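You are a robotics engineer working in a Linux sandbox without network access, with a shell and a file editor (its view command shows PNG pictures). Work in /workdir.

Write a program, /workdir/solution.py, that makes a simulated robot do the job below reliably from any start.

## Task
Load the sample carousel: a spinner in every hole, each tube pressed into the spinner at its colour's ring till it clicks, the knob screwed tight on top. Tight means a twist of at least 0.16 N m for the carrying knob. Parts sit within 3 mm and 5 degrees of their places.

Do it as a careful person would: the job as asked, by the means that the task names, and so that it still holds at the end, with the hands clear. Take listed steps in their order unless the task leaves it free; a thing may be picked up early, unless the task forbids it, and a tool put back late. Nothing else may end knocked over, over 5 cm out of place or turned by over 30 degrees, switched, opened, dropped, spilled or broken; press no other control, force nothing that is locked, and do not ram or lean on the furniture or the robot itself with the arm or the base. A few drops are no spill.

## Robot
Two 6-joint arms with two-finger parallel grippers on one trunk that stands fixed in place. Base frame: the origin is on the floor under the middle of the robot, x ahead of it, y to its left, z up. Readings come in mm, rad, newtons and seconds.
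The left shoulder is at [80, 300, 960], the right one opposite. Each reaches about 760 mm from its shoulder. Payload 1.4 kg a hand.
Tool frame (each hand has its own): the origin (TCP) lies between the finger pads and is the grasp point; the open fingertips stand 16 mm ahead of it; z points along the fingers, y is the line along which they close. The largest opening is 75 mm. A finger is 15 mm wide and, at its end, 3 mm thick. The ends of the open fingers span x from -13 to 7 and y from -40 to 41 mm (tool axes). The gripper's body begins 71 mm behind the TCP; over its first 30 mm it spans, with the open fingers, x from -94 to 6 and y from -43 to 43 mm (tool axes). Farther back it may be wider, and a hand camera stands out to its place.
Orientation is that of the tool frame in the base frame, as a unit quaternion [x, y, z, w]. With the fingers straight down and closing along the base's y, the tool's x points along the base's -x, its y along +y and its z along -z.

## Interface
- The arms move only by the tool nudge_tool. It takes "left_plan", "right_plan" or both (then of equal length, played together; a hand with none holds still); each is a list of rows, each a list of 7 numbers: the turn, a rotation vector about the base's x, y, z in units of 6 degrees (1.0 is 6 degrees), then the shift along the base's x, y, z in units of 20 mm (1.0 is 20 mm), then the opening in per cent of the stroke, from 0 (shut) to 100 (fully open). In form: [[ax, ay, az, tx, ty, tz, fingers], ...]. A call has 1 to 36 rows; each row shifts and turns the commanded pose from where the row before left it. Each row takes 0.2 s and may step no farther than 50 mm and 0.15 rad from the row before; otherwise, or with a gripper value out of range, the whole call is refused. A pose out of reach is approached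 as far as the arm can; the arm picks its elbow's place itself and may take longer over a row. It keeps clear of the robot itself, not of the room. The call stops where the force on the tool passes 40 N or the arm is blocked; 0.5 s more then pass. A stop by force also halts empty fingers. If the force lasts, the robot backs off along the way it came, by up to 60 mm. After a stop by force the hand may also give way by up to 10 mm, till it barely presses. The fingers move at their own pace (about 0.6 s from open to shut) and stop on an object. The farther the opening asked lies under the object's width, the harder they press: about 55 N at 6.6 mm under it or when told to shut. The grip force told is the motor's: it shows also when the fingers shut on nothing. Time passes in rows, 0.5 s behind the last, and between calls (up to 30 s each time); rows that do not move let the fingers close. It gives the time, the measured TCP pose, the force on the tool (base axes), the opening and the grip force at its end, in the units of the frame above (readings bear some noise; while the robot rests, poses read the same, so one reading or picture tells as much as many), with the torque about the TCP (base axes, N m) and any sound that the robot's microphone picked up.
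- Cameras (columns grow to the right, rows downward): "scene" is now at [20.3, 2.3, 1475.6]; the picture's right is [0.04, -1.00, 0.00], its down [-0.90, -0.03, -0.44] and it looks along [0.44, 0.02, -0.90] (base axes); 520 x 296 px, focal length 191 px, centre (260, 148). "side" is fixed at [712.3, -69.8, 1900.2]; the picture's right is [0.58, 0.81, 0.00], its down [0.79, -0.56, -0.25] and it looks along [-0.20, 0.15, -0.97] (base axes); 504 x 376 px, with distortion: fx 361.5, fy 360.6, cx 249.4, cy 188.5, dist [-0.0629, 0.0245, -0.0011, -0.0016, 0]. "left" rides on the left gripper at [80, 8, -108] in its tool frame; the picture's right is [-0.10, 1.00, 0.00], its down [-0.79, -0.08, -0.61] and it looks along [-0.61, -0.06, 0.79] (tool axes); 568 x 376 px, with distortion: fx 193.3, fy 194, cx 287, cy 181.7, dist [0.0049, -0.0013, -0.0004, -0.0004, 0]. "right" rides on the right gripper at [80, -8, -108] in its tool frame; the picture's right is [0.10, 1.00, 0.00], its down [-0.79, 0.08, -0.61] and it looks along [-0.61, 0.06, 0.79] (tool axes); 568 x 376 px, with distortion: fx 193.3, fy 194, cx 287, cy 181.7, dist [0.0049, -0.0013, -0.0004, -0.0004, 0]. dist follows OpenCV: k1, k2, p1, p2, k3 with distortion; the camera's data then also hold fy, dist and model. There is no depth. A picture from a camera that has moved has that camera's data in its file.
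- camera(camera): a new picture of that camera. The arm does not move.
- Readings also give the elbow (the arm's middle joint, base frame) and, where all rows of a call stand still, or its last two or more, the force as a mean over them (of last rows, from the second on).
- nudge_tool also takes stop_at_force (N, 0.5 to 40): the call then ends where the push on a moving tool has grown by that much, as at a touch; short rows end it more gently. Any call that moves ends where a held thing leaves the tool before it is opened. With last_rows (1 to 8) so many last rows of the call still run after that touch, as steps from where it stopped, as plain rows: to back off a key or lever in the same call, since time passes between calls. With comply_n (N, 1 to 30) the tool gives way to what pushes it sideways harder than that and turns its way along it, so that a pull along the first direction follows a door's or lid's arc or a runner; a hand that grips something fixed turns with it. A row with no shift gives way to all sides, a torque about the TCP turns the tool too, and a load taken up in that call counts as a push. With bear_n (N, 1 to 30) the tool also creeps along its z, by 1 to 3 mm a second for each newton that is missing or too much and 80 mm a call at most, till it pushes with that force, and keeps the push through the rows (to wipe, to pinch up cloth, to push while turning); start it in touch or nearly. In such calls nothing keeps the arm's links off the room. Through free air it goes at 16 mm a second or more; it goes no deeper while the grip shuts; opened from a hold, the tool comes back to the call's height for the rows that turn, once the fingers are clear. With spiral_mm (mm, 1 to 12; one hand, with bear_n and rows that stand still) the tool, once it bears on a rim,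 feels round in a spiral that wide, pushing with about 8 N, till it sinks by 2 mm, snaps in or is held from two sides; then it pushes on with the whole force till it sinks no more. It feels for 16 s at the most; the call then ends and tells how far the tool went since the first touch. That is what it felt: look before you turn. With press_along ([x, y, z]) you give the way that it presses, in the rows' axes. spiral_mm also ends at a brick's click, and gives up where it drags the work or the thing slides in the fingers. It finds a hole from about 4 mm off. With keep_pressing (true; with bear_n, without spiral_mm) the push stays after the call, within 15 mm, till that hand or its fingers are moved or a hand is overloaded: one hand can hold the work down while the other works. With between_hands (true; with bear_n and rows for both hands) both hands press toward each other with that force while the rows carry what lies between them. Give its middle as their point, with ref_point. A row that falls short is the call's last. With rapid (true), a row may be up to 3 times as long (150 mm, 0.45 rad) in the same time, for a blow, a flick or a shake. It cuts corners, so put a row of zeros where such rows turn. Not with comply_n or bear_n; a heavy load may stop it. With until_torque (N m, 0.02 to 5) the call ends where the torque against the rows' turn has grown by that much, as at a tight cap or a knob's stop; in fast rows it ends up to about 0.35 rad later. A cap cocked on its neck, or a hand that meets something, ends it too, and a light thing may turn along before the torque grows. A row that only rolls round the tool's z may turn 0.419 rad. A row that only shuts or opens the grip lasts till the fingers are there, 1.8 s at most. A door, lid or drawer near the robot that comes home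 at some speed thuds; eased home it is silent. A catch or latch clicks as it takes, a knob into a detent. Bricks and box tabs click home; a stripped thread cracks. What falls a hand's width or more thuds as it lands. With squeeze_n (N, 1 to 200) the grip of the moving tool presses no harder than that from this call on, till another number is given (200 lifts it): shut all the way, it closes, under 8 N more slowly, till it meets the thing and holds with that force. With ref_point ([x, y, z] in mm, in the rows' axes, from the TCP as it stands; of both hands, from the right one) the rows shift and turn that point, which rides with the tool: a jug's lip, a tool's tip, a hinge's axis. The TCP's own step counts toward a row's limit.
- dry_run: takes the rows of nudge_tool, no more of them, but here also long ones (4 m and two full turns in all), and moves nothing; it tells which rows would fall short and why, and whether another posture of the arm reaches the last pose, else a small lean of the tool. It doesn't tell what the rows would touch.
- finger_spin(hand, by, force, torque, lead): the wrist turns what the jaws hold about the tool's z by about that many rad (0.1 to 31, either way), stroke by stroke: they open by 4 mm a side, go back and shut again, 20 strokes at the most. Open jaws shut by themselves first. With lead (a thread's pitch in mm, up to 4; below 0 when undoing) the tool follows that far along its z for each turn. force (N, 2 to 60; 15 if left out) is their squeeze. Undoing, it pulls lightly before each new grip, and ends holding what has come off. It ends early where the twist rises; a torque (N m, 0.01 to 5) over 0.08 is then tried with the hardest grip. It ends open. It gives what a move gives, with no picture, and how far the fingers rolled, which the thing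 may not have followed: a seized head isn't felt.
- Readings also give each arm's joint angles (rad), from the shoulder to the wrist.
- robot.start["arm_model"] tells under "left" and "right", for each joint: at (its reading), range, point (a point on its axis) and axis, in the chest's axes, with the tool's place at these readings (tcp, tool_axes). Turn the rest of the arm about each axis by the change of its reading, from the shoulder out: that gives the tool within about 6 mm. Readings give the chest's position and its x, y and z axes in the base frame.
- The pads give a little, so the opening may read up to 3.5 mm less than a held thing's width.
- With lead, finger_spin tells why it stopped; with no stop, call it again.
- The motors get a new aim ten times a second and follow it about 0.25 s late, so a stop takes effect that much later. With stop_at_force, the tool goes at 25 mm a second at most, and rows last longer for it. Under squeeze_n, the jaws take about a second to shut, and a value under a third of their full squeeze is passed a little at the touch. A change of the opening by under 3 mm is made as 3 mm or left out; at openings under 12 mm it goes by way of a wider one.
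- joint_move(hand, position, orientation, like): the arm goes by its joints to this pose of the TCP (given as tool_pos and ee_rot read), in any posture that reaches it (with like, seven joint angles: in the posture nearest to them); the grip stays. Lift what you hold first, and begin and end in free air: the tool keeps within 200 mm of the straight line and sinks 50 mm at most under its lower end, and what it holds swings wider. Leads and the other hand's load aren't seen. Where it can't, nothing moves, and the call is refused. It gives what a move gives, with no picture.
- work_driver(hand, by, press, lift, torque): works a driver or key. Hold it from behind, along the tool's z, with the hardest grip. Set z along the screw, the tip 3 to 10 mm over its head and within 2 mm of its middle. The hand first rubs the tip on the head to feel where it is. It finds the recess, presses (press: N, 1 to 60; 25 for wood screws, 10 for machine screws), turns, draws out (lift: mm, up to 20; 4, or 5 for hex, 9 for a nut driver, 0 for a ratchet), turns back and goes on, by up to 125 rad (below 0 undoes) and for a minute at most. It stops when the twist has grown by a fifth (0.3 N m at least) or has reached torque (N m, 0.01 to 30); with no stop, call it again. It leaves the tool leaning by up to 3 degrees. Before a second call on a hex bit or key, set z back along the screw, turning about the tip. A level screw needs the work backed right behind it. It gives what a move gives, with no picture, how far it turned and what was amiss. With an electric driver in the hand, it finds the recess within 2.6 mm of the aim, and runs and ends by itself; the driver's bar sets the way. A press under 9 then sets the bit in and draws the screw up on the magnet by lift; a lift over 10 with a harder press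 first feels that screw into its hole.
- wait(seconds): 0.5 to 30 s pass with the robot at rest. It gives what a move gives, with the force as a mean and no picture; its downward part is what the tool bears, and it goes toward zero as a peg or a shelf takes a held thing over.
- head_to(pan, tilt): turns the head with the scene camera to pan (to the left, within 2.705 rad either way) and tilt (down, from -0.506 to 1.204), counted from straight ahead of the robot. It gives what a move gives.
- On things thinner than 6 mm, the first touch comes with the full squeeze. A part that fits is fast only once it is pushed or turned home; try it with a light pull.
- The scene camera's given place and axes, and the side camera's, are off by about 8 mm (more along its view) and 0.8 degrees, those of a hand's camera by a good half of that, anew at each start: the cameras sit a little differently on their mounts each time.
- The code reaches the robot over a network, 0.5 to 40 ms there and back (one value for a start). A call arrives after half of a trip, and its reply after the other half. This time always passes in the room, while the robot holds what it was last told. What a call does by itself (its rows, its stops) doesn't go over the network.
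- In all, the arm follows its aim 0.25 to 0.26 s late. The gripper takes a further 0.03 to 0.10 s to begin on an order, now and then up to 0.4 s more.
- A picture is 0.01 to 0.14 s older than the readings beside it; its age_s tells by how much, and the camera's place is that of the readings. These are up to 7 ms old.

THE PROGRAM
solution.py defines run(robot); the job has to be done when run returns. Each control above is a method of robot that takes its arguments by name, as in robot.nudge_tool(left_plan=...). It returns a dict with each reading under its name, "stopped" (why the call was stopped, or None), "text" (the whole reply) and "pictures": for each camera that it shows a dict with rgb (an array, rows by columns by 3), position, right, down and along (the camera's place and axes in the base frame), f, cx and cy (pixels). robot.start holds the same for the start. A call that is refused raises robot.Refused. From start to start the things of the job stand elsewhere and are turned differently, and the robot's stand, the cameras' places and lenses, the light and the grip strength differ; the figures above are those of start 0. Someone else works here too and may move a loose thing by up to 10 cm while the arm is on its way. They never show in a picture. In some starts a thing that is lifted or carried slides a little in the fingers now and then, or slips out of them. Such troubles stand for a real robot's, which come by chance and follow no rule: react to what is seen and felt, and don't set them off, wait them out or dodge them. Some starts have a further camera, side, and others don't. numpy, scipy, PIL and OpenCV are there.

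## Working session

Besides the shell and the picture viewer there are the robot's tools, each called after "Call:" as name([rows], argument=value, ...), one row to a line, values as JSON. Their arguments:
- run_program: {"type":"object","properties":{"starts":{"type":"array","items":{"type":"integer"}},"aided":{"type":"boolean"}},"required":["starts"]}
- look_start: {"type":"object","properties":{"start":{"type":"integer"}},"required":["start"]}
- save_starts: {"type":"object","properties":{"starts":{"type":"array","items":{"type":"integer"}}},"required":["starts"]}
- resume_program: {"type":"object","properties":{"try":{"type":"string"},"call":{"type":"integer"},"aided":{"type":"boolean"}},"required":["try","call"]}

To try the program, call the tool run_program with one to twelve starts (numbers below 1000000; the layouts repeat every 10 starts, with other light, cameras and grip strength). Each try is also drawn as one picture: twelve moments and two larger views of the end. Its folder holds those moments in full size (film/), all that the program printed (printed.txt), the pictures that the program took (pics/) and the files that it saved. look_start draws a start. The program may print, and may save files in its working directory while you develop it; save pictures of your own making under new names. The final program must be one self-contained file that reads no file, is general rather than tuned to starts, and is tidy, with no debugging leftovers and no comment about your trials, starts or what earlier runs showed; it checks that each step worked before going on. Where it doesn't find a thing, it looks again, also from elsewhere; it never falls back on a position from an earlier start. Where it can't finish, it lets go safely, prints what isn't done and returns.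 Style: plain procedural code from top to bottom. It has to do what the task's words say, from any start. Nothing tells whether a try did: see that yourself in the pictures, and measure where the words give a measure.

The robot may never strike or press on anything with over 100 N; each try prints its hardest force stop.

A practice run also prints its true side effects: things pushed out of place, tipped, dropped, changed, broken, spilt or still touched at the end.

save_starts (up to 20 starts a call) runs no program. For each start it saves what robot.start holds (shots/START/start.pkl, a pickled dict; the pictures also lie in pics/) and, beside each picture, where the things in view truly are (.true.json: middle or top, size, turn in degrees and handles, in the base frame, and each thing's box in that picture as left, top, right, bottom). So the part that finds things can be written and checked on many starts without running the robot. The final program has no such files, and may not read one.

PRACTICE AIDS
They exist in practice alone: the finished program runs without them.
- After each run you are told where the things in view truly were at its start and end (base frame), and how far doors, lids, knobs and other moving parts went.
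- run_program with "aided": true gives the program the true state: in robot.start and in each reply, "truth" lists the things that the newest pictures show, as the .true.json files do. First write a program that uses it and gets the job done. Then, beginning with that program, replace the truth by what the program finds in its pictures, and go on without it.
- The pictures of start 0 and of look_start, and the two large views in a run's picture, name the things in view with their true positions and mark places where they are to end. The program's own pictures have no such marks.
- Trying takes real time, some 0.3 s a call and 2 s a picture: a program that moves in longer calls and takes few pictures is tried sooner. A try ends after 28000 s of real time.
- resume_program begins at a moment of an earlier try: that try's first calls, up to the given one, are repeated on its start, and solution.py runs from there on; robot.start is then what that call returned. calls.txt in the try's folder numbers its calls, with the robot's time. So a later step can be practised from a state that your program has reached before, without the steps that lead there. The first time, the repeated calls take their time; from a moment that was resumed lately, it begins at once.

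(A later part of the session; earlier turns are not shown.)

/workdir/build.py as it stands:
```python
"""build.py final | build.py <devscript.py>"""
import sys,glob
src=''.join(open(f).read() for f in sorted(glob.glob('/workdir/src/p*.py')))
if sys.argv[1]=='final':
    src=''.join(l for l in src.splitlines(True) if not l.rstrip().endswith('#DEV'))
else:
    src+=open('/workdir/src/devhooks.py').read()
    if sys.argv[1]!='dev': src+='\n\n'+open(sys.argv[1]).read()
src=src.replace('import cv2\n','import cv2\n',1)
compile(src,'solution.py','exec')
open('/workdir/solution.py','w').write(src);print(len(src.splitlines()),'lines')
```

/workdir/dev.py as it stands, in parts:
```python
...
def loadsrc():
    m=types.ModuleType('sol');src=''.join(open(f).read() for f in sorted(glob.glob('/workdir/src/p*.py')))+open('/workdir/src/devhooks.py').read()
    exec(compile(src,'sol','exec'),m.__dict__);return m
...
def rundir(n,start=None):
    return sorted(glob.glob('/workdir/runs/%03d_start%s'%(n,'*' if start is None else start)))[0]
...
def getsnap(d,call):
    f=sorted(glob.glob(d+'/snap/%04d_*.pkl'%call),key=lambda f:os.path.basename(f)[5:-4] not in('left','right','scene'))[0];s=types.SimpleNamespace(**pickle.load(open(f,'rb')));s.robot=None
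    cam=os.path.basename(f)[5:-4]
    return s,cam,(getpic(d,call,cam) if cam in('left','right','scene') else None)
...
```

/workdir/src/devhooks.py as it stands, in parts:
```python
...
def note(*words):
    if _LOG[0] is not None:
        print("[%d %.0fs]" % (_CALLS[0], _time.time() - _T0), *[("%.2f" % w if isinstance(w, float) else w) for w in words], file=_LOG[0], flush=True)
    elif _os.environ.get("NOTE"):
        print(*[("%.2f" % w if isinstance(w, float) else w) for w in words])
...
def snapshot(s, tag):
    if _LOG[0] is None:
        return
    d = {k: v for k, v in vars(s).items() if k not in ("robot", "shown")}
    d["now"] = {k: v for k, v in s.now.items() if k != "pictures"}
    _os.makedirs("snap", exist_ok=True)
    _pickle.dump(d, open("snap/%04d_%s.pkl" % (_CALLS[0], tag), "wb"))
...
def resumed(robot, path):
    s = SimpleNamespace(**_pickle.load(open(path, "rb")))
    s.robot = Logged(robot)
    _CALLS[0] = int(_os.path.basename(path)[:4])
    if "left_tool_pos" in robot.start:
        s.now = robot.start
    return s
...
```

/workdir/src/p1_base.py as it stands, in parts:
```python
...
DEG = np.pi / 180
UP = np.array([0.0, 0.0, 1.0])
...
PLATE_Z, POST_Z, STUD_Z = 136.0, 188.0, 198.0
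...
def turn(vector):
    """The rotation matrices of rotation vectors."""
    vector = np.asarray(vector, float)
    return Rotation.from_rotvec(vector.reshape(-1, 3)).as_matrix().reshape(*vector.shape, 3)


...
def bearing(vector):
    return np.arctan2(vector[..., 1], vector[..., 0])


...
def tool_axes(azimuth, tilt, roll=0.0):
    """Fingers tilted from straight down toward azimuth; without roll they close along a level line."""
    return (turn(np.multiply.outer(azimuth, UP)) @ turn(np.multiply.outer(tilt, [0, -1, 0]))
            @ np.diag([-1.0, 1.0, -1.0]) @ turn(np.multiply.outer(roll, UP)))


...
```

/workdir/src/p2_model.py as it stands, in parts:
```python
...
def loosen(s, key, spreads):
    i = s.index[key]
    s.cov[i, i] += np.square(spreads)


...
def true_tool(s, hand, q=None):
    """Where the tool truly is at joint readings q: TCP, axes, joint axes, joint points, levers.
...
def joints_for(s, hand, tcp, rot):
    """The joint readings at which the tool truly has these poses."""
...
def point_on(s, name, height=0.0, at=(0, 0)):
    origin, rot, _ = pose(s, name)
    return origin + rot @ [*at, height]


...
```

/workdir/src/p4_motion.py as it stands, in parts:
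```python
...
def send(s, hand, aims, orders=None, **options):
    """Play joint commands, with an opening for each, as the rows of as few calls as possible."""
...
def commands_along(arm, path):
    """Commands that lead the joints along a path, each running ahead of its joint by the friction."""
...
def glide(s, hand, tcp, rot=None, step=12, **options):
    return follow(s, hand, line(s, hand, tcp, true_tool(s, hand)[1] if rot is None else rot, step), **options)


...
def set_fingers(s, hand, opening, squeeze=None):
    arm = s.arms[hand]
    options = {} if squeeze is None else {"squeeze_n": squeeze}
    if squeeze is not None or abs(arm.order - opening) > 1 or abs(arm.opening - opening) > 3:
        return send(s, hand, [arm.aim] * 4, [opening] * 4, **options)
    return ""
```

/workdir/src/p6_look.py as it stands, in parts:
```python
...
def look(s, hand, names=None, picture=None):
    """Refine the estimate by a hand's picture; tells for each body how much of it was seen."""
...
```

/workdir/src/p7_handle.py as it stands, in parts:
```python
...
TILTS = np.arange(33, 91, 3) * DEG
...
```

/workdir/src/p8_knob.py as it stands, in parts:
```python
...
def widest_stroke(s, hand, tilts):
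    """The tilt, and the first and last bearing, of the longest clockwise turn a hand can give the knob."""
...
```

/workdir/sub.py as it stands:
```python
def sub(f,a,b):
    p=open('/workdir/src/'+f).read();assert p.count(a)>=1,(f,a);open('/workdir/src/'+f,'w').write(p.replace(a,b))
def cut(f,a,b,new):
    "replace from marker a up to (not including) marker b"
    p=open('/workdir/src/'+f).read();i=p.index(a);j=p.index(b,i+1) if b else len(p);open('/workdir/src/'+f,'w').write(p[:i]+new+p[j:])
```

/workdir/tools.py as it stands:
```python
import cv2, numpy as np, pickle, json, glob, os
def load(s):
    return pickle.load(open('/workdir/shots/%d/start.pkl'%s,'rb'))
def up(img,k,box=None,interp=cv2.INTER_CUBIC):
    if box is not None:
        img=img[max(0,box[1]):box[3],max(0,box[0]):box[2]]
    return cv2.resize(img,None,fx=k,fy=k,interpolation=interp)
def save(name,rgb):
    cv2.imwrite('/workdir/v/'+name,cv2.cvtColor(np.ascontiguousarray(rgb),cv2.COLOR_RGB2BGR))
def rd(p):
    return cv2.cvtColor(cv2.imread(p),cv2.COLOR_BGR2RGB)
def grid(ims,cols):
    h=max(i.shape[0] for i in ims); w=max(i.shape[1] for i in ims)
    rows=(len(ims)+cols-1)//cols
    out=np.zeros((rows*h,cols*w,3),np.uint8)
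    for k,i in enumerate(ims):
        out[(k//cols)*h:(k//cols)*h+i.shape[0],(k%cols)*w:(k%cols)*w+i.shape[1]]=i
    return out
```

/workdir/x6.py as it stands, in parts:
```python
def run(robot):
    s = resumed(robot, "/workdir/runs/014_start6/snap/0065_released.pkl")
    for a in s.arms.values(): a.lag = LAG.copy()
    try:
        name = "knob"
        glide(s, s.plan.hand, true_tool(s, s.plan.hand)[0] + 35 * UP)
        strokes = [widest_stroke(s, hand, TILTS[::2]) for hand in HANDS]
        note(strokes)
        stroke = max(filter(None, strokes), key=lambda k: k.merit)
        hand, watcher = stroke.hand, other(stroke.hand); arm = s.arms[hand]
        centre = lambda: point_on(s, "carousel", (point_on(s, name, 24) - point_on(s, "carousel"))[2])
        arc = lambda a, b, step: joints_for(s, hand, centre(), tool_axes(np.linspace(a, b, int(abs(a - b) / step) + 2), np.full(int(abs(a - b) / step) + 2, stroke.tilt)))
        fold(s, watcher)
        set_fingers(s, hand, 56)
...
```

```bash
cd /workdir; python - <<'E'
from sub import *
sub('x6.py','glide(s, s.plan.hand, true_tool(s, s.plan.hand)[0] + 35 * UP)','glide(s, s.plan.hand, true_tool(s, s.plan.hand)[0] - 40 * true_tool(s, s.plan.hand)[1][:, 2])')
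E
python build.py x6.py; cat runs/014_start6/log.txt | tail -30; cat dev.py | head -60
```

```text
1710 lines
[44 111s] in hand [ 0.18 -0.02  0.58  0.07  0.29]
[44 112s] view right az 60.00 dist 270 dip 22.00 aside 0.00 hidden 0.00
[45 119s] follow right n 22 move [ 16.11  68.39 -58.46 -25.67 -36.16 -22.51] miss [ 0.05 -0.09  0.25 -0.11  0.06  0.11] mm [-0.54  0.25 -0.66]
[46 121s] look right carousel:0.96/124 S1:0.80/56 S2:0.80/44 S3:0.78/36 S4:0.54/26 S5:0.77/39 S6:0.82/40 S7:0.68/38 S8:0.85/27 Srack:0.48/25
[47 131s] follow left n 29 move [-10.16  20.06 -81.18  60.21   5.31   4.58] miss [-0.16 -0.3  -0.3  -0.05  0.3   0.12] mm [1.69 1.98 5.42]
[48 132s] look left carousel:0.95/187 knob:0.76/80 yellowT:0.63/19
[49 134s] look right carousel:0.98/123 knob:1.00/19 S1:0.80/56 S2:0.82/44 S3:0.86/36 S4:0.62/26 S5:0.85/55 S6:0.84/49 S7:0.79/38 S8:0.89/27 Srack:0.34/35
[49 134s] line up: miss [ 1.87 -0.48] gap 35.00 lean 0.26 in hand [ 0.84 -0.09  0.51  0.02  0.88]
[50 136s] follow left n 2 move [ 0.03 -3.24 11.02 -7.74 -0.31 -0.45] miss [-0.03  0.78  0.1   0.24  0.31 -0.35] mm [-0.34  1.88 -9.61]
[51 137s] look left carousel:0.96/293 knob:0.74/78 tube rack:1.00/10 yellowT:0.55/31
[52 138s] look right carousel:0.98/120 knob:0.73/11 S1:0.77/56 S2:0.84/44 S3:0.83/36 S4:0.77/26 S5:0.82/55 S6:0.84/49 S7:0.86/37 S8:0.85/27 Srack:0.34/35
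[52 138s] line up: miss [-0.11  1.36] gap 4.75 lean 0.94 in hand [ 0.76 -0.1   0.61 -0.04  0.75]
[53 141s] follow left n 1 move [ 0.   -0.68 -0.17  0.06 -0.34  0.33] miss [ 0.11  0.74 -0.17  0.17 -0.    0.07] mm [-0.64 -1.14 -7.16]
[54 142s] look left carousel:0.95/296 knob:0.78/78 tube rack:1.00/11 yellowT:0.71/31
[55 143s] look right carousel:0.98/120 knob:0.50/10 S1:0.82/56 S2:0.82/44 S3:0.81/36 S4:0.69/26 S5:0.84/55 S6:0.88/49 S7:0.81/37 S8:0.89/27 Srack:0.43/35
[55 143s] line up: miss [-1.07  0.22] gap 3.98 lean 1.09 in hand [ 0.85 -0.1   0.62 -0.08  0.84]
[56 145s] follow left n 1 move [-0.03 -1.01  0.66 -0.55 -0.02 -0.05] miss [-0.09  0.61 -0.31  0.26 -0.03 -0.12] mm [ 0.39  0.85 -5.06]
[57 146s] look left carousel:0.95/279 knob:0.79/78 tube rack:1.00/8 yellowT:0.65/31
[58 147s] look right carousel:0.98/122 knob:0.53/15 S1:0.82/56 S2:0.82/44 S3:0.92/36 S4:0.77/26 S5:0.85/55 S6:0.90/49 S7:0.76/37 S8:0.89/28 Srack:0.38/34
[58 147s] line up: miss [-0.22  0.03] gap 7.56 lean 0.63 in hand [ 0.91 -0.11  0.59 -0.11  0.93]
[59 151s] follow left n 6 move [0.   1.99 0.   0.   0.   0.  ] miss [ 0.   -1.07  0.17 -0.11  0.06  0.11] mm [ 0.23 -0.02 10.58]
[60 152s] look right carousel:0.96/116 S1:0.91/56 S2:0.77/44 S3:0.89/36 S4:0.69/26 S5:0.84/55 S6:0.90/49 S7:0.78/36 S8:0.86/28 Srack:0.44/34
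[60 152s] lowered est [-0.4   0.1  -2.59] F [-4.6, 1.7, 2.0] T [0.1, -0.04, 0.02] 34.90
[61 156s] follow left n 6 move [ -3.81   2.25  -4.7    3.43 -19.22 -16.18] miss [ 0.08 -0.36  0.92 -0.62  0.31  0.36] mm [-0.42 -0.16 -1.03]
[62 157s] look right carousel:0.97/113 knob:0.83/12 S1:0.84/56 S2:0.82/44 S3:0.81/36 S4:0.65/26 S5:0.87/55 S6:0.88/49 S7:0.78/36 S8:0.93/28 Srack:0.35/34
[62 157s] twisted est [-0.68  0.01 -2.27] F [-3.9, 1.7, -2.1] T [-0.04, -0.03, 0.06] 34.90
[64 160s] look right carousel:0.96/114 knob:0.60/10 S1:0.84/56 S2:0.80/44 S3:0.81/36 S4:0.73/26 S5:0.85/55 S6:0.86/50 S7:0.81/37 S8:0.89/28 Srack:0.38/34
[64 160s] released est [ 0.03  0.   -1.29] F [-2.6, 2.1, -1.1] T [-0.02, -0.03, 0.02] 53.80
[65 161s] look left blackT:0.68/22 blueT:0.58/19 carousel:0.91/285 greenT:0.87/15 knob:0.78/100 orangeT:0.59/22 purpleT:0.72/32 redT:0.48/23 tube rack:0.79/33 whiteT:0.19/36 yellowT:0.47/38
[65 161s] knob [-0.13  0.27  0.88  0.75  0.99]
import sys,types,pickle,time,copy
from tools import *
np.set_printoptions(precision=2,suppress=True,linewidth=200)
def loadsrc():
    m=types.ModuleType('sol');src=''.join(open(f).read() for f in sorted(glob.glob('/workdir/src/p*.py')))+open('/workdir/src/devhooks.py').read()
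    exec(compile(src,'sol','exec'),m.__dict__);return m
def overlay(rgb,shown,k=3,box=None,gam=.7,text=''):
    im=up((255*(rgb/255.)**gam).astype('u1'),k).copy()
    if shown is not None:
        e,rest,ok=shown
        for u,o in zip(e.pixels,ok):
            cv2.circle(im,tuple(np.round((u*k+(k-1)/2)*16).astype(int)),12,(0,255,0) if o else (255,0,255),-1,cv2.LINE_AA,4)
    im=im[::-1,::-1]
    if box is not None: im=im[max(0,box[1])*k:box[3]*k,max(0,box[0])*k:box[2]*k]
    im=np.ascontiguousarray(im);cv2.putText(im,text,(5,20),0,0.6,(255,255,0),2)
    return im
def wire(M,s,hand,pic,names,k=8,centre=None,half=(40,40),gam=.6,text=''):
    """zoomed crop with the model's edges as dots"""
    known={};lens=M.hand_lens(s,hand,pic,known)
    e=M.joined(M.outline(s,M.draw_scene(s,known),lens,names,known,spacing=1.2),M.finger_outline(s,hand,lens,known) if hand in names else None)
    u=M.project(lens,np.array(centre)[None])[0].round().astype(int)
    x0,y0=max(u[0]-half[0],0),max(u[1]-half[1],0)
    im=up((255*(pic['rgb']/255.)**gam).astype('u1'),k,(x0,y0,u[0]+half[0],u[1]+half[1])).copy()
    if e is not None:
        for p in M.project(lens,e.points): cv2.circle(im,tuple(np.round(((p-[x0,y0])*k+(k-1)/2)*16).astype(int)),16,(255,0,0),-1,cv2.LINE_AA,4)
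    im=np.ascontiguousarray(im[::-1,::-1]);cv2.putText(im,text,(5,20),0,0.6,(255,255,0),2)
    return im

def rundir(n,start=None):
    return sorted(glob.glob('/workdir/runs/%03d_start%s'%(n,'*' if start is None else start)))[0]
def getpic(d,call,cam):
    S=[c for c,t in snaps(d) if t==cam];F=sorted((f for f in glob.glob(d+'/pics/*_%s.json'%cam) if not os.path.basename(f).startswith('000')),key=lambda f:int(os.path.basename(f).split('_')[0]))
    f=F[S.index(call)-len(S)]
    j=json.load(open(f));j['rgb']=rd(f[:-4]+'png');return j
def snaps(d): return [(int(os.path.basename(f)[:4]),os.path.basename(f)[5:-4]) for f in sorted(glob.glob(d+'/snap/*.pkl'))]
def getsnap(d,call):
    f=sorted(glob.glob(d+'/snap/%04d_*.pkl'%call),key=lambda f:os.path.basename(f)[5:-4] not in('left','right','scene'))[0];s=types.SimpleNamespace(**pickle.load(open(f,'rb')));s.robot=None
    cam=os.path.basename(f)[5:-4]
    return s,cam,(getpic(d,call,cam) if cam in('left','right','scene') else None)
def getcalls(d):
    out=[];f=open(d+'/calls.pkl','rb')
    while True:
        try: out.append(pickle.load(f))
        except EOFError: return outTraceback (most recent call last):
  File "<stdin>", line 2, in <module>
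  File "/workdir/sub.py", line 2, in sub
    p=open('/workdir/src/'+f).read();assert p.count(a)>=1,(f,a);open('/workdir/src/'+f,'w').write(p.replace(a,b))
      ~~~~^^^^^^^^^^^^^^^^^^^
FileNotFoundError: [Errno 2] No such file or directory: '/workdir/src/x6.py'
```

Call:
resume_program(try="014_start6", call=65, aided=true)

```text
start 6: the program ran to its end; ended at 129 s after 0 calls; force stops 0; side effects: none; picture: runs/017_start6/film.png
truly, at the start (base frame, mm): sample carousel middle [628.0, 22.0, 839.0], turned -87.0 degrees; carousel spinner middle [481.0, 241.0, 783.0], turned 19.0 degrees; carousel spinner middle [464.0, 288.0, 783.0], turned 44.0 degrees; carousel spinner middle [448.0, 335.0, 783.0], turned 69.0 degrees; carousel spinner middle [431.0, 382.0, 783.0], turned 94.0 degrees; carousel spinner middle [532.0, 258.0, 783.0], turned 119.0 degrees; carousel spinner middle [515.0, 306.0, 783.0], turned 144.0 degrees; carousel spinner middle [499.0, 353.0, 783.0], turned 169.0 degrees; carousel spinner middle [482.0, 400.0, 783.0], turned -166.0 degrees; red-capped tube middle [546.0, -256.0, 836.0], turned -6.0 degrees; blue-capped tube middle [499.0, -202.0, 836.0], turned -6.0 degrees; yellow-capped tube middle [557.0, -158.0, 836.0], turned -6.0 degrees; green-capped tube middle [487.0, -301.0, 836.0], turned -6.0 degrees; white-capped tube middle [504.0, -152.0, 836.0], turned -6.0 degrees; purple-capped tube middle [550.0, -207.0, 836.0], turned -6.0 degrees; orange-capped tube middle [492.0, -251.0, 836.0], turned -6.0 degrees
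truly, at the end (base frame, mm): sample carousel middle [628.0, 22.0, 839.0], turned -87.0 degrees; carousel spinner middle [481.0, 241.0, 783.0], turned 19.0 degrees; carousel spinner middle [464.0, 288.0, 783.0], turned 44.0 degrees; carousel spinner middle [448.0, 335.0, 783.0], turned 69.0 degrees; carousel spinner middle [431.0, 382.0, 783.0], turned 94.0 degrees; carousel spinner middle [532.0, 258.0, 783.0], turned 119.0 degrees; carousel spinner middle [515.0, 306.0, 783.0], turned 144.0 degrees; carousel spinner middle [499.0, 353.0, 783.0], turned 169.0 degrees; carousel spinner middle [482.0, 400.0, 783.0], turned -166.0 degrees; red-capped tube middle [546.0, -256.0, 836.0], turned -6.0 degrees; blue-capped tube middle [499.0, -202.0, 836.0], turned -6.0 degrees; yellow-capped tube middle [557.0, -158.0, 836.0], turned -6.0 degrees; green-capped tube middle [487.0, -301.0, 836.0], turned -6.0 degrees; white-capped tube middle [504.0, -152.0, 836.0], turned -6.0 degrees; purple-capped tube middle [550.0, -207.0, 836.0], turned -6.0 degrees; orange-capped tube middle [492.0, -251.0, 836.0], turned -6.0 degrees
SETBACK a pose is out of the left arm's reach
```

```bash
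cd /workdir; sed -i 's|glide(s, s.plan.hand, true_tool(s, s.plan.hand)\[0\] + 35 \* UP)|glide(s, s.plan.hand, true_tool(s, s.plan.hand)[0] - 40 * true_tool(s, s.plan.hand)[1][:, 2])|' x6.py; head -8 x6.py; python build.py x6.py
cat > t14.py <<'E'
from dev import *
M=loadsrc()
s,_,_=getsnap(rundir(14),65)
for h in M.HANDS:
    for t in M.TILTS[::2]:
        k=M.widest_stroke(s,h,[t])
        if k: print(h,round(t/M.DEG),round(k.first/M.DEG),round(k.last/M.DEG))
E
python t14.py
```

```text
def run(robot):
    s = resumed(robot, "/workdir/runs/014_start6/snap/0065_released.pkl")
    for a in s.arms.values(): a.lag = LAG.copy()
    try:
        name = "knob"
        glide(s, s.plan.hand, true_tool(s, s.plan.hand)[0] - 40 * true_tool(s, s.plan.hand)[1][:, 2])
        strokes = [widest_stroke(s, hand, TILTS[::2]) for hand in HANDS]
        note(strokes)
1710 linesTraceback (most recent call last):
  File "/workdir/t14.py", line 3, in <module>
    s,_,_=getsnap(rundir(14),65)
          ~~~~~~~^^^^^^^^^^^^^^^
  File "/workdir/dev.py", line 37, in getsnap
    f=sorted(glob.glob(d+'/snap/%04d_*.pkl'%call),key=lambda f:os.path.basename(f)[5:-4] not in('left','right','scene'))[0];s=types.SimpleNamespace(**pickle.load(open(f,'rb')));s.robot=None
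      ~~~~~~~~~~~~~~~~~~~~~~~~~~~~~~~~~~~~~~~~~~~~~~~~~~~~~~~~~~~~~~~~~~~~~~~~~~~~~~~~~~~~~~~~~~~~~~~~~~~~~~~~~~~~~~~~~~^^^
IndexError: list index out of range
```

```bash
cd /workdir; sed -i 's/rundir(14)/rundir(14,6)/' t14.py; python t14.py
```

```text
left 51 -11 -41
left 57 7 -59
left 63 16 -68
left 69 22 -74
left 75 28 -80
left 81 22 -74
right 51 41 20
right 57 59 -1
right 63 71 -10
right 69 77 -19
right 75 83 -22
right 81 80 -16
```

Call:
resume_program(try="014_start6", call=65, aided=true)

```text
start 6: the program ran to its end; ended at 526 s after 128 calls; force stops 0; side effects: none; picture: runs/018_start6/film.png
truly, at the start (base frame, mm): sample carousel middle [628.0, 22.0, 839.0], turned -87.0 degrees; carousel spinner middle [481.0, 241.0, 783.0], turned 19.0 degrees; carousel spinner middle [464.0, 288.0, 783.0], turned 44.0 degrees; carousel spinner middle [448.0, 335.0, 783.0], turned 69.0 degrees; carousel spinner middle [431.0, 382.0, 783.0], turned 94.0 degrees; carousel spinner middle [532.0, 258.0, 783.0], turned 119.0 degrees; carousel spinner middle [515.0, 306.0, 783.0], turned 144.0 degrees; carousel spinner middle [499.0, 353.0, 783.0], turned 169.0 degrees; carousel spinner middle [482.0, 400.0, 783.0], turned -166.0 degrees; red-capped tube middle [546.0, -256.0, 836.0], turned -6.0 degrees; blue-capped tube middle [499.0, -202.0, 836.0], turned -6.0 degrees; yellow-capped tube middle [557.0, -158.0, 836.0], turned -6.0 degrees; green-capped tube middle [487.0, -301.0, 836.0], turned -6.0 degrees; white-capped tube middle [504.0, -152.0, 836.0], turned -6.0 degrees; purple-capped tube middle [550.0, -207.0, 836.0], turned -6.0 degrees; orange-capped tube middle [492.0, -251.0, 836.0], turned -6.0 degrees
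truly, at the end (base frame, mm): sample carousel middle [627.0, 22.0, 839.0], turned -88.0 degrees; carousel spinner middle [481.0, 241.0, 783.0], turned 19.0 degrees; carousel spinner middle [464.0, 288.0, 783.0], turned 44.0 degrees; carousel spinner middle [448.0, 335.0, 783.0], turned 69.0 degrees; carousel spinner middle [431.0, 382.0, 783.0], turned 94.0 degrees; carousel spinner middle [532.0, 258.0, 783.0], turned 119.0 degrees; carousel spinner middle [515.0, 306.0, 783.0], turned 144.0 degrees; carousel spinner middle [499.0, 353.0, 783.0], turned 169.0 degrees; carousel spinner middle [482.0, 400.0, 783.0], turned -166.0 degrees; red-capped tube middle [546.0, -256.0, 836.0], turned -6.0 degrees; blue-capped tube middle [499.0, -202.0, 836.0], turned -6.0 degrees; yellow-capped tube middle [557.0, -158.0, 836.0], turned -6.0 degrees; green-capped tube middle [487.0, -301.0, 836.0], turned -6.0 degrees; white-capped tube middle [504.0, -152.0, 836.0], turned -6.0 degrees; purple-capped tube middle [550.0, -207.0, 836.0], turned -6.0 degrees; orange-capped tube middle [492.0, -251.0, 836.0], turned -6.0 degrees
```

```bash
cd /workdir; grep -E "KNOB|STROKE|TEXT|namespace" runs/018_start6/log.txt; ls runs/018_start6; cat runs/018_start6/*.txt | grep -i -E "knob|went|moving" | head
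```

```text
[66 3s] [namespace(hand='left', tilt=np.float64(1.3089969389957472), first=np.float64(0.48180623617925517), last=np.float64(-1.4031493559746206), merit=np.float64(1.0995574287564276)), namespace(hand='right', tilt=np.float64(1.3089969389957472), first=np.float64(1.4440738733564225), last=np.float64(-0.38852184123762357), merit=np.float64(1.0471975511965979))]
[72 19s] KNOB [ 0.09 -0.24  7.85] [0.31 0.46] [633.93  15.16 160.12]
[74 27s] STROKE 0 [ 0.08  0.69 -0.9 ] T [-0.03, -0.01, 0.0] [-0.04, 0.19, -0.02] F [0.1, -1.4, 0.1] 34.90 12.30 az 0.74
[78 42s] STROKE 1 [-0.34 -0.49 -1.02] T [-0.04, -0.01, -0.02] [-0.12, 0.16, 0.02] F [-3.2, -1.0, -2.2] 34.90 13.20 az 0.48
[81 49s] KNOB [ 0.16 -0.23  6.97] [0.22 0.46] [634.07  15.13 160.13]
[83 57s] STROKE 2 [-0.42  0.64 -1.4 ] T [0.04, 0.01, 0.02] [-0.04, 0.16, 0.03] F [-3.6, -0.7, -1.4] 34.90 14.00 az 0.64
[89 74s] STROKE 3 [ 0.46 -0.39 -0.02] T [0.05, 0.06, 0.02] [0.04, 0.1, 0.08] F [-1.9, -2.0, -1.3] 35.20 7.30 az -0.01
[92 81s] KNOB [ 0.24 -0.21  6.29] [0.12 0.47] [634.04  15.09 160.13]
[94 90s] STROKE 4 [ 0.57 -1.05  3.19] T [0.07, 0.02, -0.02] [-0.04, 0.25, 0.03] F [1.9, -0.5, 0.2] 34.90 13.00 az 0.13
[98 105s] STROKE 5 [-0.69  0.54 -0.83] T [-0.04, 0.01, 0.02] [-0.07, 0.08, 0.01] F [-2.6, -0.1, -0.9] 34.90 6.00 az 0.65
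[101 114s] KNOB [ 0.28 -0.2   5.47] [0.09 0.42] [634.12  15.05 160.13]
[103 122s] STROKE 6 [-0.29  1.18 -2.16] T [0.0, -0.01, -0.07] [-0.02, 0.19, 0.0] F [0.2, -1.2, -0.3] 34.90 13.70 az 0.50
[108 139s] STROKE 7 [0.6  1.29 1.47] T [-0.04, -0.02, 0.02] [-0.03, 0.09, -0.03] F [-3.7, -1.6, -2.1] 35.20 6.20 az 1.01
[111 145s] KNOB [ 0.35 -0.16  4.95] [0.05 0.42] [634.02  15.06 160.15]
[113 156s] STROKE 8 [ 0.44 -1.19  1.61] T [0.04, -0.07, 0.04] [-0.1, 0.13, 0.01] F [-3.4, -1.8, -0.5] 35.20 9.90 az 0.76
[117 170s] STROKE 9 [ 0.45 -1.28  2.42] T [0.0, -0.04, -0.04] [-0.06, 0.18, 0.06] F [-1.6, -0.3, -0.2] 34.90 13.50 az 0.47
[120 176s] KNOB [ 0.41 -0.16  4.23] [-0.    0.44] [633.99  15.07 160.15]
[122 187s] STROKE 10 [1.22 0.26 1.38] T [-0.01, -0.01, -0.02] [-0.01, 0.16, 0.04] F [0.2, -0.8, 0.2] 34.90 11.60 az 0.50
[126 201s] STROKE 11 [0.45 0.66 0.8 ] T [-0.04, 0.0, -0.04] [-0.05, 0.22, 0.04] F [-1.1, -1.5, 0.2] 34.90 13.80 az 0.77
[131 212s] KNOB [ 0.45 -0.13  3.51] [-0.04  0.43] [633.97  15.07 160.16]
[133 223s] STROKE 12 [ 1.1  -0.61  1.52] T [-0.01, -0.04, -0.05] [-0.07, 0.17, 0.02] F [-1.4, -0.2, -0.3] 35.20 13.40 az 0.23
[137 240s] STROKE 13 [-0.48 -0.41 -1.03] T [-0.03, 0.03, 0.02] [-0.05, 0.15, 0.01] F [-0.9, -1.6, -0.5] 34.60 14.10 az 0.77
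[140 249s] KNOB [ 0.5  -0.1   2.79] [-0.07  0.41] [633.97  15.06 160.16]
[142 260s] STROKE 14 [0.93 0.07 2.21] T [0.03, -0.07, 0.02] [0.01, 0.22, 0.04] F [-0.3, -0.2, -0.1] 34.90 10.90 az 0.49
[146 279s] STROKE 15 [ 0.63  0.77 -0.58] T [-0.08, -0.02, -0.02] [0.03, 0.12, 0.04] F [0.3, -1.4, 0.6] 35.20 7.60 az 0.60
[149 286s] KNOB [ 0.52 -0.05  2.07] [-0.1   0.43] [633.95  15.07 160.16]
[151 300s] STROKE 16 [ 0.3  -1.47  2.66] T [0.03, 0.04, 0.02] [0.01, 0.09, 0.0] F [-1.5, -0.5, 0.3] 34.90 13.00 az 0.67
[155 317s] STROKE 17 [0.45 0.28 1.01] T [0.08, 0.04, -0.02] [-0.06, 0.22, 0.02] F [2.1, -2.1, 0.7] 34.90 13.60 az 0.35
[158 323s] KNOB [0.55 0.   1.3 ] [-0.11  0.43] [633.97  15.07 160.16]
[160 337s] STROKE 18 [ 0.75 -0.46  2.45] T [-0.01, -0.04, -0.02] [0.03, 0.32, 0.02] F [3.2, -1.7, 0.5] 34.90 13.40 az 0.44
[164 356s] STROKE 19 [-0.97 -0.32 -1.98] T [-0.07, -0.01, 0.02] [-0.13, 0.19, 0.02] F [-1.7, -1.7, -2.0] 34.90 13.10 az 1.05
[167 363s] KNOB [0.56 0.01 0.63] [-0.12  0.38] [633.99  15.05 160.16]
[169 376s] STROKE 20 [-0.84  1.02 -2.22] T [0.02, 0.03, 0.01] [-0.02, 0.19, 0.06] F [4.3, -2.7, 0.6] 33.90 9.00 az 1.11
[173 393s] STROKE 21 [ 0.43 -0.36 -0.69] T [0.05, 0.05, -0.06] [-0.09, 0.04, -0.01] F [-2.6, -2.8, -0.4] 33.90 7.90 az 0.81
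[176 401s] KNOB [0.59 0.05 0.55] [-0.12  0.35] [633.99  15.03 160.16]
[178 412s] STROKE 22 [ 0.13  0.34 -1.04] T [-0.04, 0.06, -0.09] [-0.03, 0.05, 0.01] F [-1.7, -1.7, -1.0] 33.60 9.00 az 0.72
[182 430s] STROKE 23 [ 0.31 -0.09  0.56] T [0.03, -0.02, -0.01] [-0.06, 0.07, 0.01] F [-1.0, -2.9, -1.7] 33.90 9.30 az 0.85
[185 439s] KNOB [0.63 0.07 0.53] [-0.14  0.33] [633.98  15.02 160.15]
[187 450s] STROKE 24 [-0.05  0.7   0.21] T [-0.04, 0.01, 0.01] [-0.01, 0.1, 0.03] F [1.3, -3.9, 0.2] 33.90 6.60 az 0.54
[191 469s] STROKE 25 [-1.88 -1.37  0.19] T [0.02, -0.01, -0.02] [-0.01, 0.17, -0.01] F [3.8, -3.9, 0.7] 33.90 5.80 az 0.85
calls.pkl
calls.txt
film
film.png
friction.pkl
log.txt
pics
printed.txt
snap
solution.py
[70 16s] look left carousel:0.58/86 knob:0.82/114
[72 19s] look left carousel:0.79/290 knob:0.95/97
[72 19s] KNOB [ 0.09 -0.24  7.85] [0.31 0.46] [633.93  15.16 160.12]
[81 49s] look left carousel:0.81/289 knob:0.87/95
[81 49s] KNOB [ 0.16 -0.23  6.97] [0.22 0.46] [634.07  15.13 160.13]
[92 81s] look left carousel:0.82/328 knob:0.89/81
[92 81s] KNOB [ 0.24 -0.21  6.29] [0.12 0.47] [634.04  15.09 160.13]
[101 114s] look left carousel:0.81/291 knob:0.95/87
[101 114s] KNOB [ 0.28 -0.2   5.47] [0.09 0.42] [634.12  15.05 160.13]
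[111 145s] look left carousel:0.81/316 knob:0.95/80
```

```bash
cd /workdir; tail -4 runs/018_start6/calls.txt | cut -c1-200; head -3 runs/018_start6/calls.txt | cut -c1-200; ls runs/018_start6/snap | tail -5; python - <<'E'
from dev import *
d=rundir(18)
F=sorted(glob.glob(d+'/pics/*_left.png'))
print(F)
ims=[up(rd(f)[::-1,::-1][60:260,170:400],3) for f in (F[2],F[-3],F[-2],F[-1])]
ims=[(255*(i/255.)**.55).astype('u1') for i in ims]
save('knob.png',np.vstack([np.hstack(ims[:2]),np.hstack(ims[2:])]))
E
```

```text
190 514.6 s nudge_tool
191 519.5 s nudge_tool
192 521.0 s nudge_tool
193 526.0 s nudge_tool
1 3.4 s nudge_tool
2 3.4 s camera
3 6.9 s nudge_tool
0180_stroke.pkl
0184_stroke.pkl
0185_left.pkl
0189_stroke.pkl
0193_stroke.pkl
['/workdir/runs/018_start6/pics/084_left.png', '/workdir/runs/018_start6/pics/090_left.png', '/workdir/runs/018_start6/pics/093_left.png', '/workdir/runs/018_start6/pics/105_left.png', '/workdir/runs/018_start6/pics/119_left.png', '/workdir/runs/018_start6/pics/130_left.png', '/workdir/runs/018_start6/pics/142_left.png', '/workdir/runs/018_start6/pics/152_left.png', '/workdir/runs/018_start6/pics/165_left.png', '/workdir/runs/018_start6/pics/176_left.png', '/workdir/runs/018_start6/pics/186_left.png', '/workdir/runs/018_start6/pics/196_left.png', '/workdir/runs/018_start6/pics/206_left.png', '/workdir/runs/018_start6/pics/217_left.png', '/workdir/runs/018_start6/pics/227_left.png']
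```

View /workdir/v/knob.png

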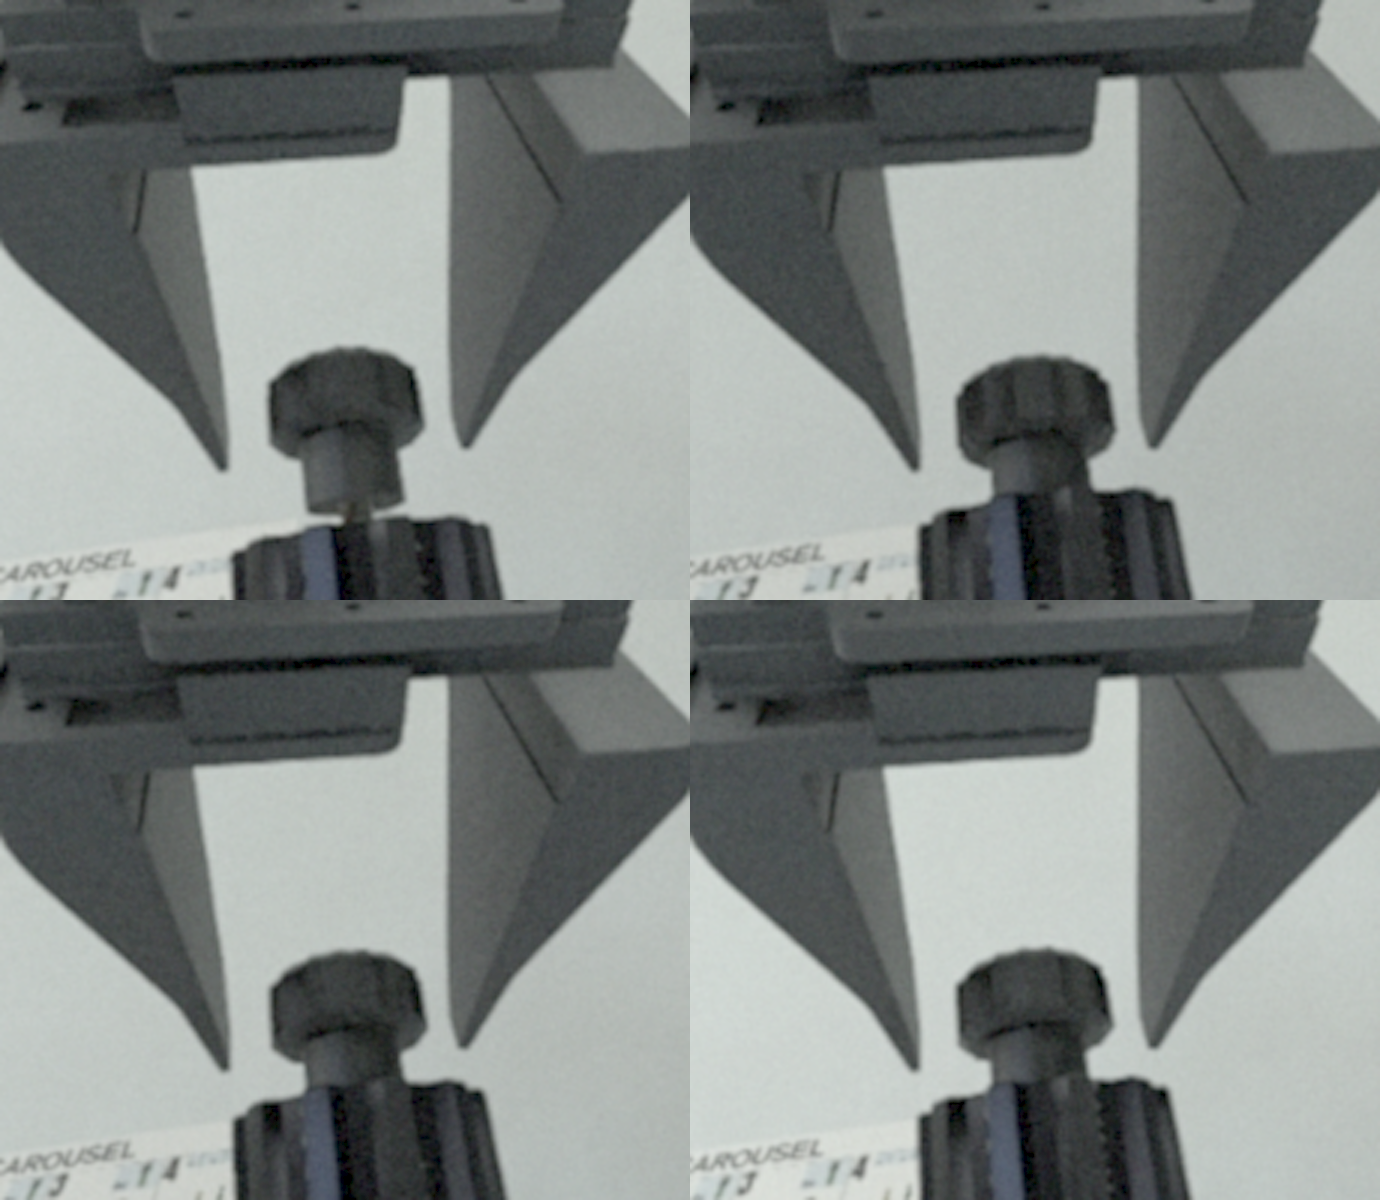

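```bash
cd /workdir; cat > x8.py <<'E'
def run(robot):
    s = resumed(robot, "/workdir/runs/018_start6/snap/0193_stroke.pkl")
    try:
        name = "knob"; hand = "left"; arm = s.arms[hand]
        stroke = widest_stroke(s, hand, TILTS[::2])
        centre = lambda: point_on(s, "carousel", (point_on(s, name, 24) - point_on(s, "carousel"))[2])
        def ramp(angle, n, tag):
            tcp, rot = true_tool(s, hand)[:2]
            stud = point_on(s, "carousel", STUD_Z)
            turns = turn(np.outer(np.linspace(0, angle, n + 1)[1:], UP))
            path = joints_for(s, hand, stud + turns @ (tcp - stud), turns @ rot)
            aims, way = commands_along(arm, path)
            b0 = bearing(rot[:, 2])
            for k, aim in enumerate(aims):
                send(s, hand, [aim] * 3)
                T, F = np.array(s.now[hand + "_wrist_torque"]), np.array(s.now[hand + "_ft_force"])
                p = true_tool(s, hand)[0]
                note("RAMP", tag, k, "cmd %.1f" % (angle * (k + 1) / n / DEG), "az %.1f" % ((bearing(true_tool(s, hand)[1][:, 2]) - b0) / DEG), "T", T, "Tz@stud %.3f" % (T + np.cross(p - stud, F) / 1000)[2], "F", F, arm.opening, s.now[hand + "_grip_force"], "lead", (arm.aim - arm.q) / DEG, "off", p - centre())
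                if abs(T[2]) > 0.6: break
        for squeeze, angle in ((None, -30), (10, -30), (22, -30), (40, -30), (40, 45)):
            glide(s, hand, centre(), tool_axes(stroke.first - 40 * DEG, stroke.tilt), step=8)
            glide(s, hand, centre(), tool_axes(stroke.first - 40 * DEG, stroke.tilt), step=8)
            loosen(s, name, [0.1, 0.1, 0.5, 0.002, 0.002]); loosen(s, "carousel", [0.3, 0.3, 0.01]); look(s, hand)
            note("KNOB", point_on(s, name) - point_on(s, "carousel", POST_Z), s.x[s.index["carousel"]] / [1, 1, DEG])
            if squeeze: set_fingers(s, hand, 0, squeeze)
            ramp(angle * DEG, 10, squeeze)
            set_fingers(s, hand, 56)
            snapshot(s, "ramp")
    except Setback as e:
        print("SETBACK", e); note(_tb.format_exc())
E
python build.py x8.py
```

```text
1707 lines
```

Call:
resume_program(try="018_start6", call=193)

```text
start 6: the program ran to its end; ended at 617 s after 64 calls; force stops 0; side effects: none; picture: runs/019_start6/film.png
truly, at the start (base frame, mm): sample carousel middle [628.0, 22.0, 839.0], turned -87.0 degrees; carousel spinner middle [481.0, 241.0, 783.0], turned 19.0 degrees; carousel spinner middle [464.0, 288.0, 783.0], turned 44.0 degrees; carousel spinner middle [448.0, 335.0, 783.0], turned 69.0 degrees; carousel spinner middle [431.0, 382.0, 783.0], turned 94.0 degrees; carousel spinner middle [532.0, 258.0, 783.0], turned 119.0 degrees; carousel spinner middle [515.0, 306.0, 783.0], turned 144.0 degrees; carousel spinner middle [499.0, 353.0, 783.0], turned 169.0 degrees; carousel spinner middle [482.0, 400.0, 783.0], turned -166.0 degrees; red-capped tube middle [546.0, -256.0, 836.0], turned -6.0 degrees; blue-capped tube middle [499.0, -202.0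, 836.0], turned -6.0 degrees; yellow-capped tube middle [557.0, -158.0, 836.0], turned -6.0 degrees; green-capped tube middle [487.0, -301.0, 836.0], turned -6.0 degrees; white-capped tube middle [504.0, -152.0, 836.0], turned -6.0 degrees; purple-capped tube middle [550.0, -207.0, 836.0], turned -6.0 degrees; orange-capped tube middle [492.0, -251.0, 836.0], turned -6.0 degrees
truly, at the end (base frame, mm): sample carousel middle [627.0, 22.0, 839.0], turned -88.0 degrees; carousel spinner middle [481.0, 241.0, 783.0], turned 19.0 degrees; carousel spinner middle [464.0, 288.0, 783.0], turned 44.0 degrees; carousel spinner middle [448.0, 335.0, 783.0], turned 69.0 degrees; carousel spinner middle [431.0, 382.0, 783.0], turned 94.0 degrees; carousel spinner middle [532.0, 258.0, 783.0], turned 119.0 degrees; carousel spinner middle [515.0, 306.0, 783.0], turned 144.0 degrees; carousel spinner middle [499.0, 353.0, 783.0], turned 169.0 degrees; carousel spinner middle [482.0, 400.0, 783.0], turned -166.0 degrees; red-capped tube middle [546.0, -256.0, 836.0], turned -6.0 degrees; blue-capped tube middle [499.0, -202.0, 836.0], turned -6.0 degrees; yellow-capped tube middle [557.0, -158.0, 836.0], turned -6.0 degrees; green-capped tube middle [487.0, -301.0, 836.0], turned -6.0 degrees; white-capped tube middle [504.0, -152.0, 836.0], turned -6.0 degrees; purple-capped tube middle [550.0, -207.0, 836.0], turned -6.0 degrees; orange-capped tube middle [492.0, -251.0, 836.0], turned -6.0 degrees
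```

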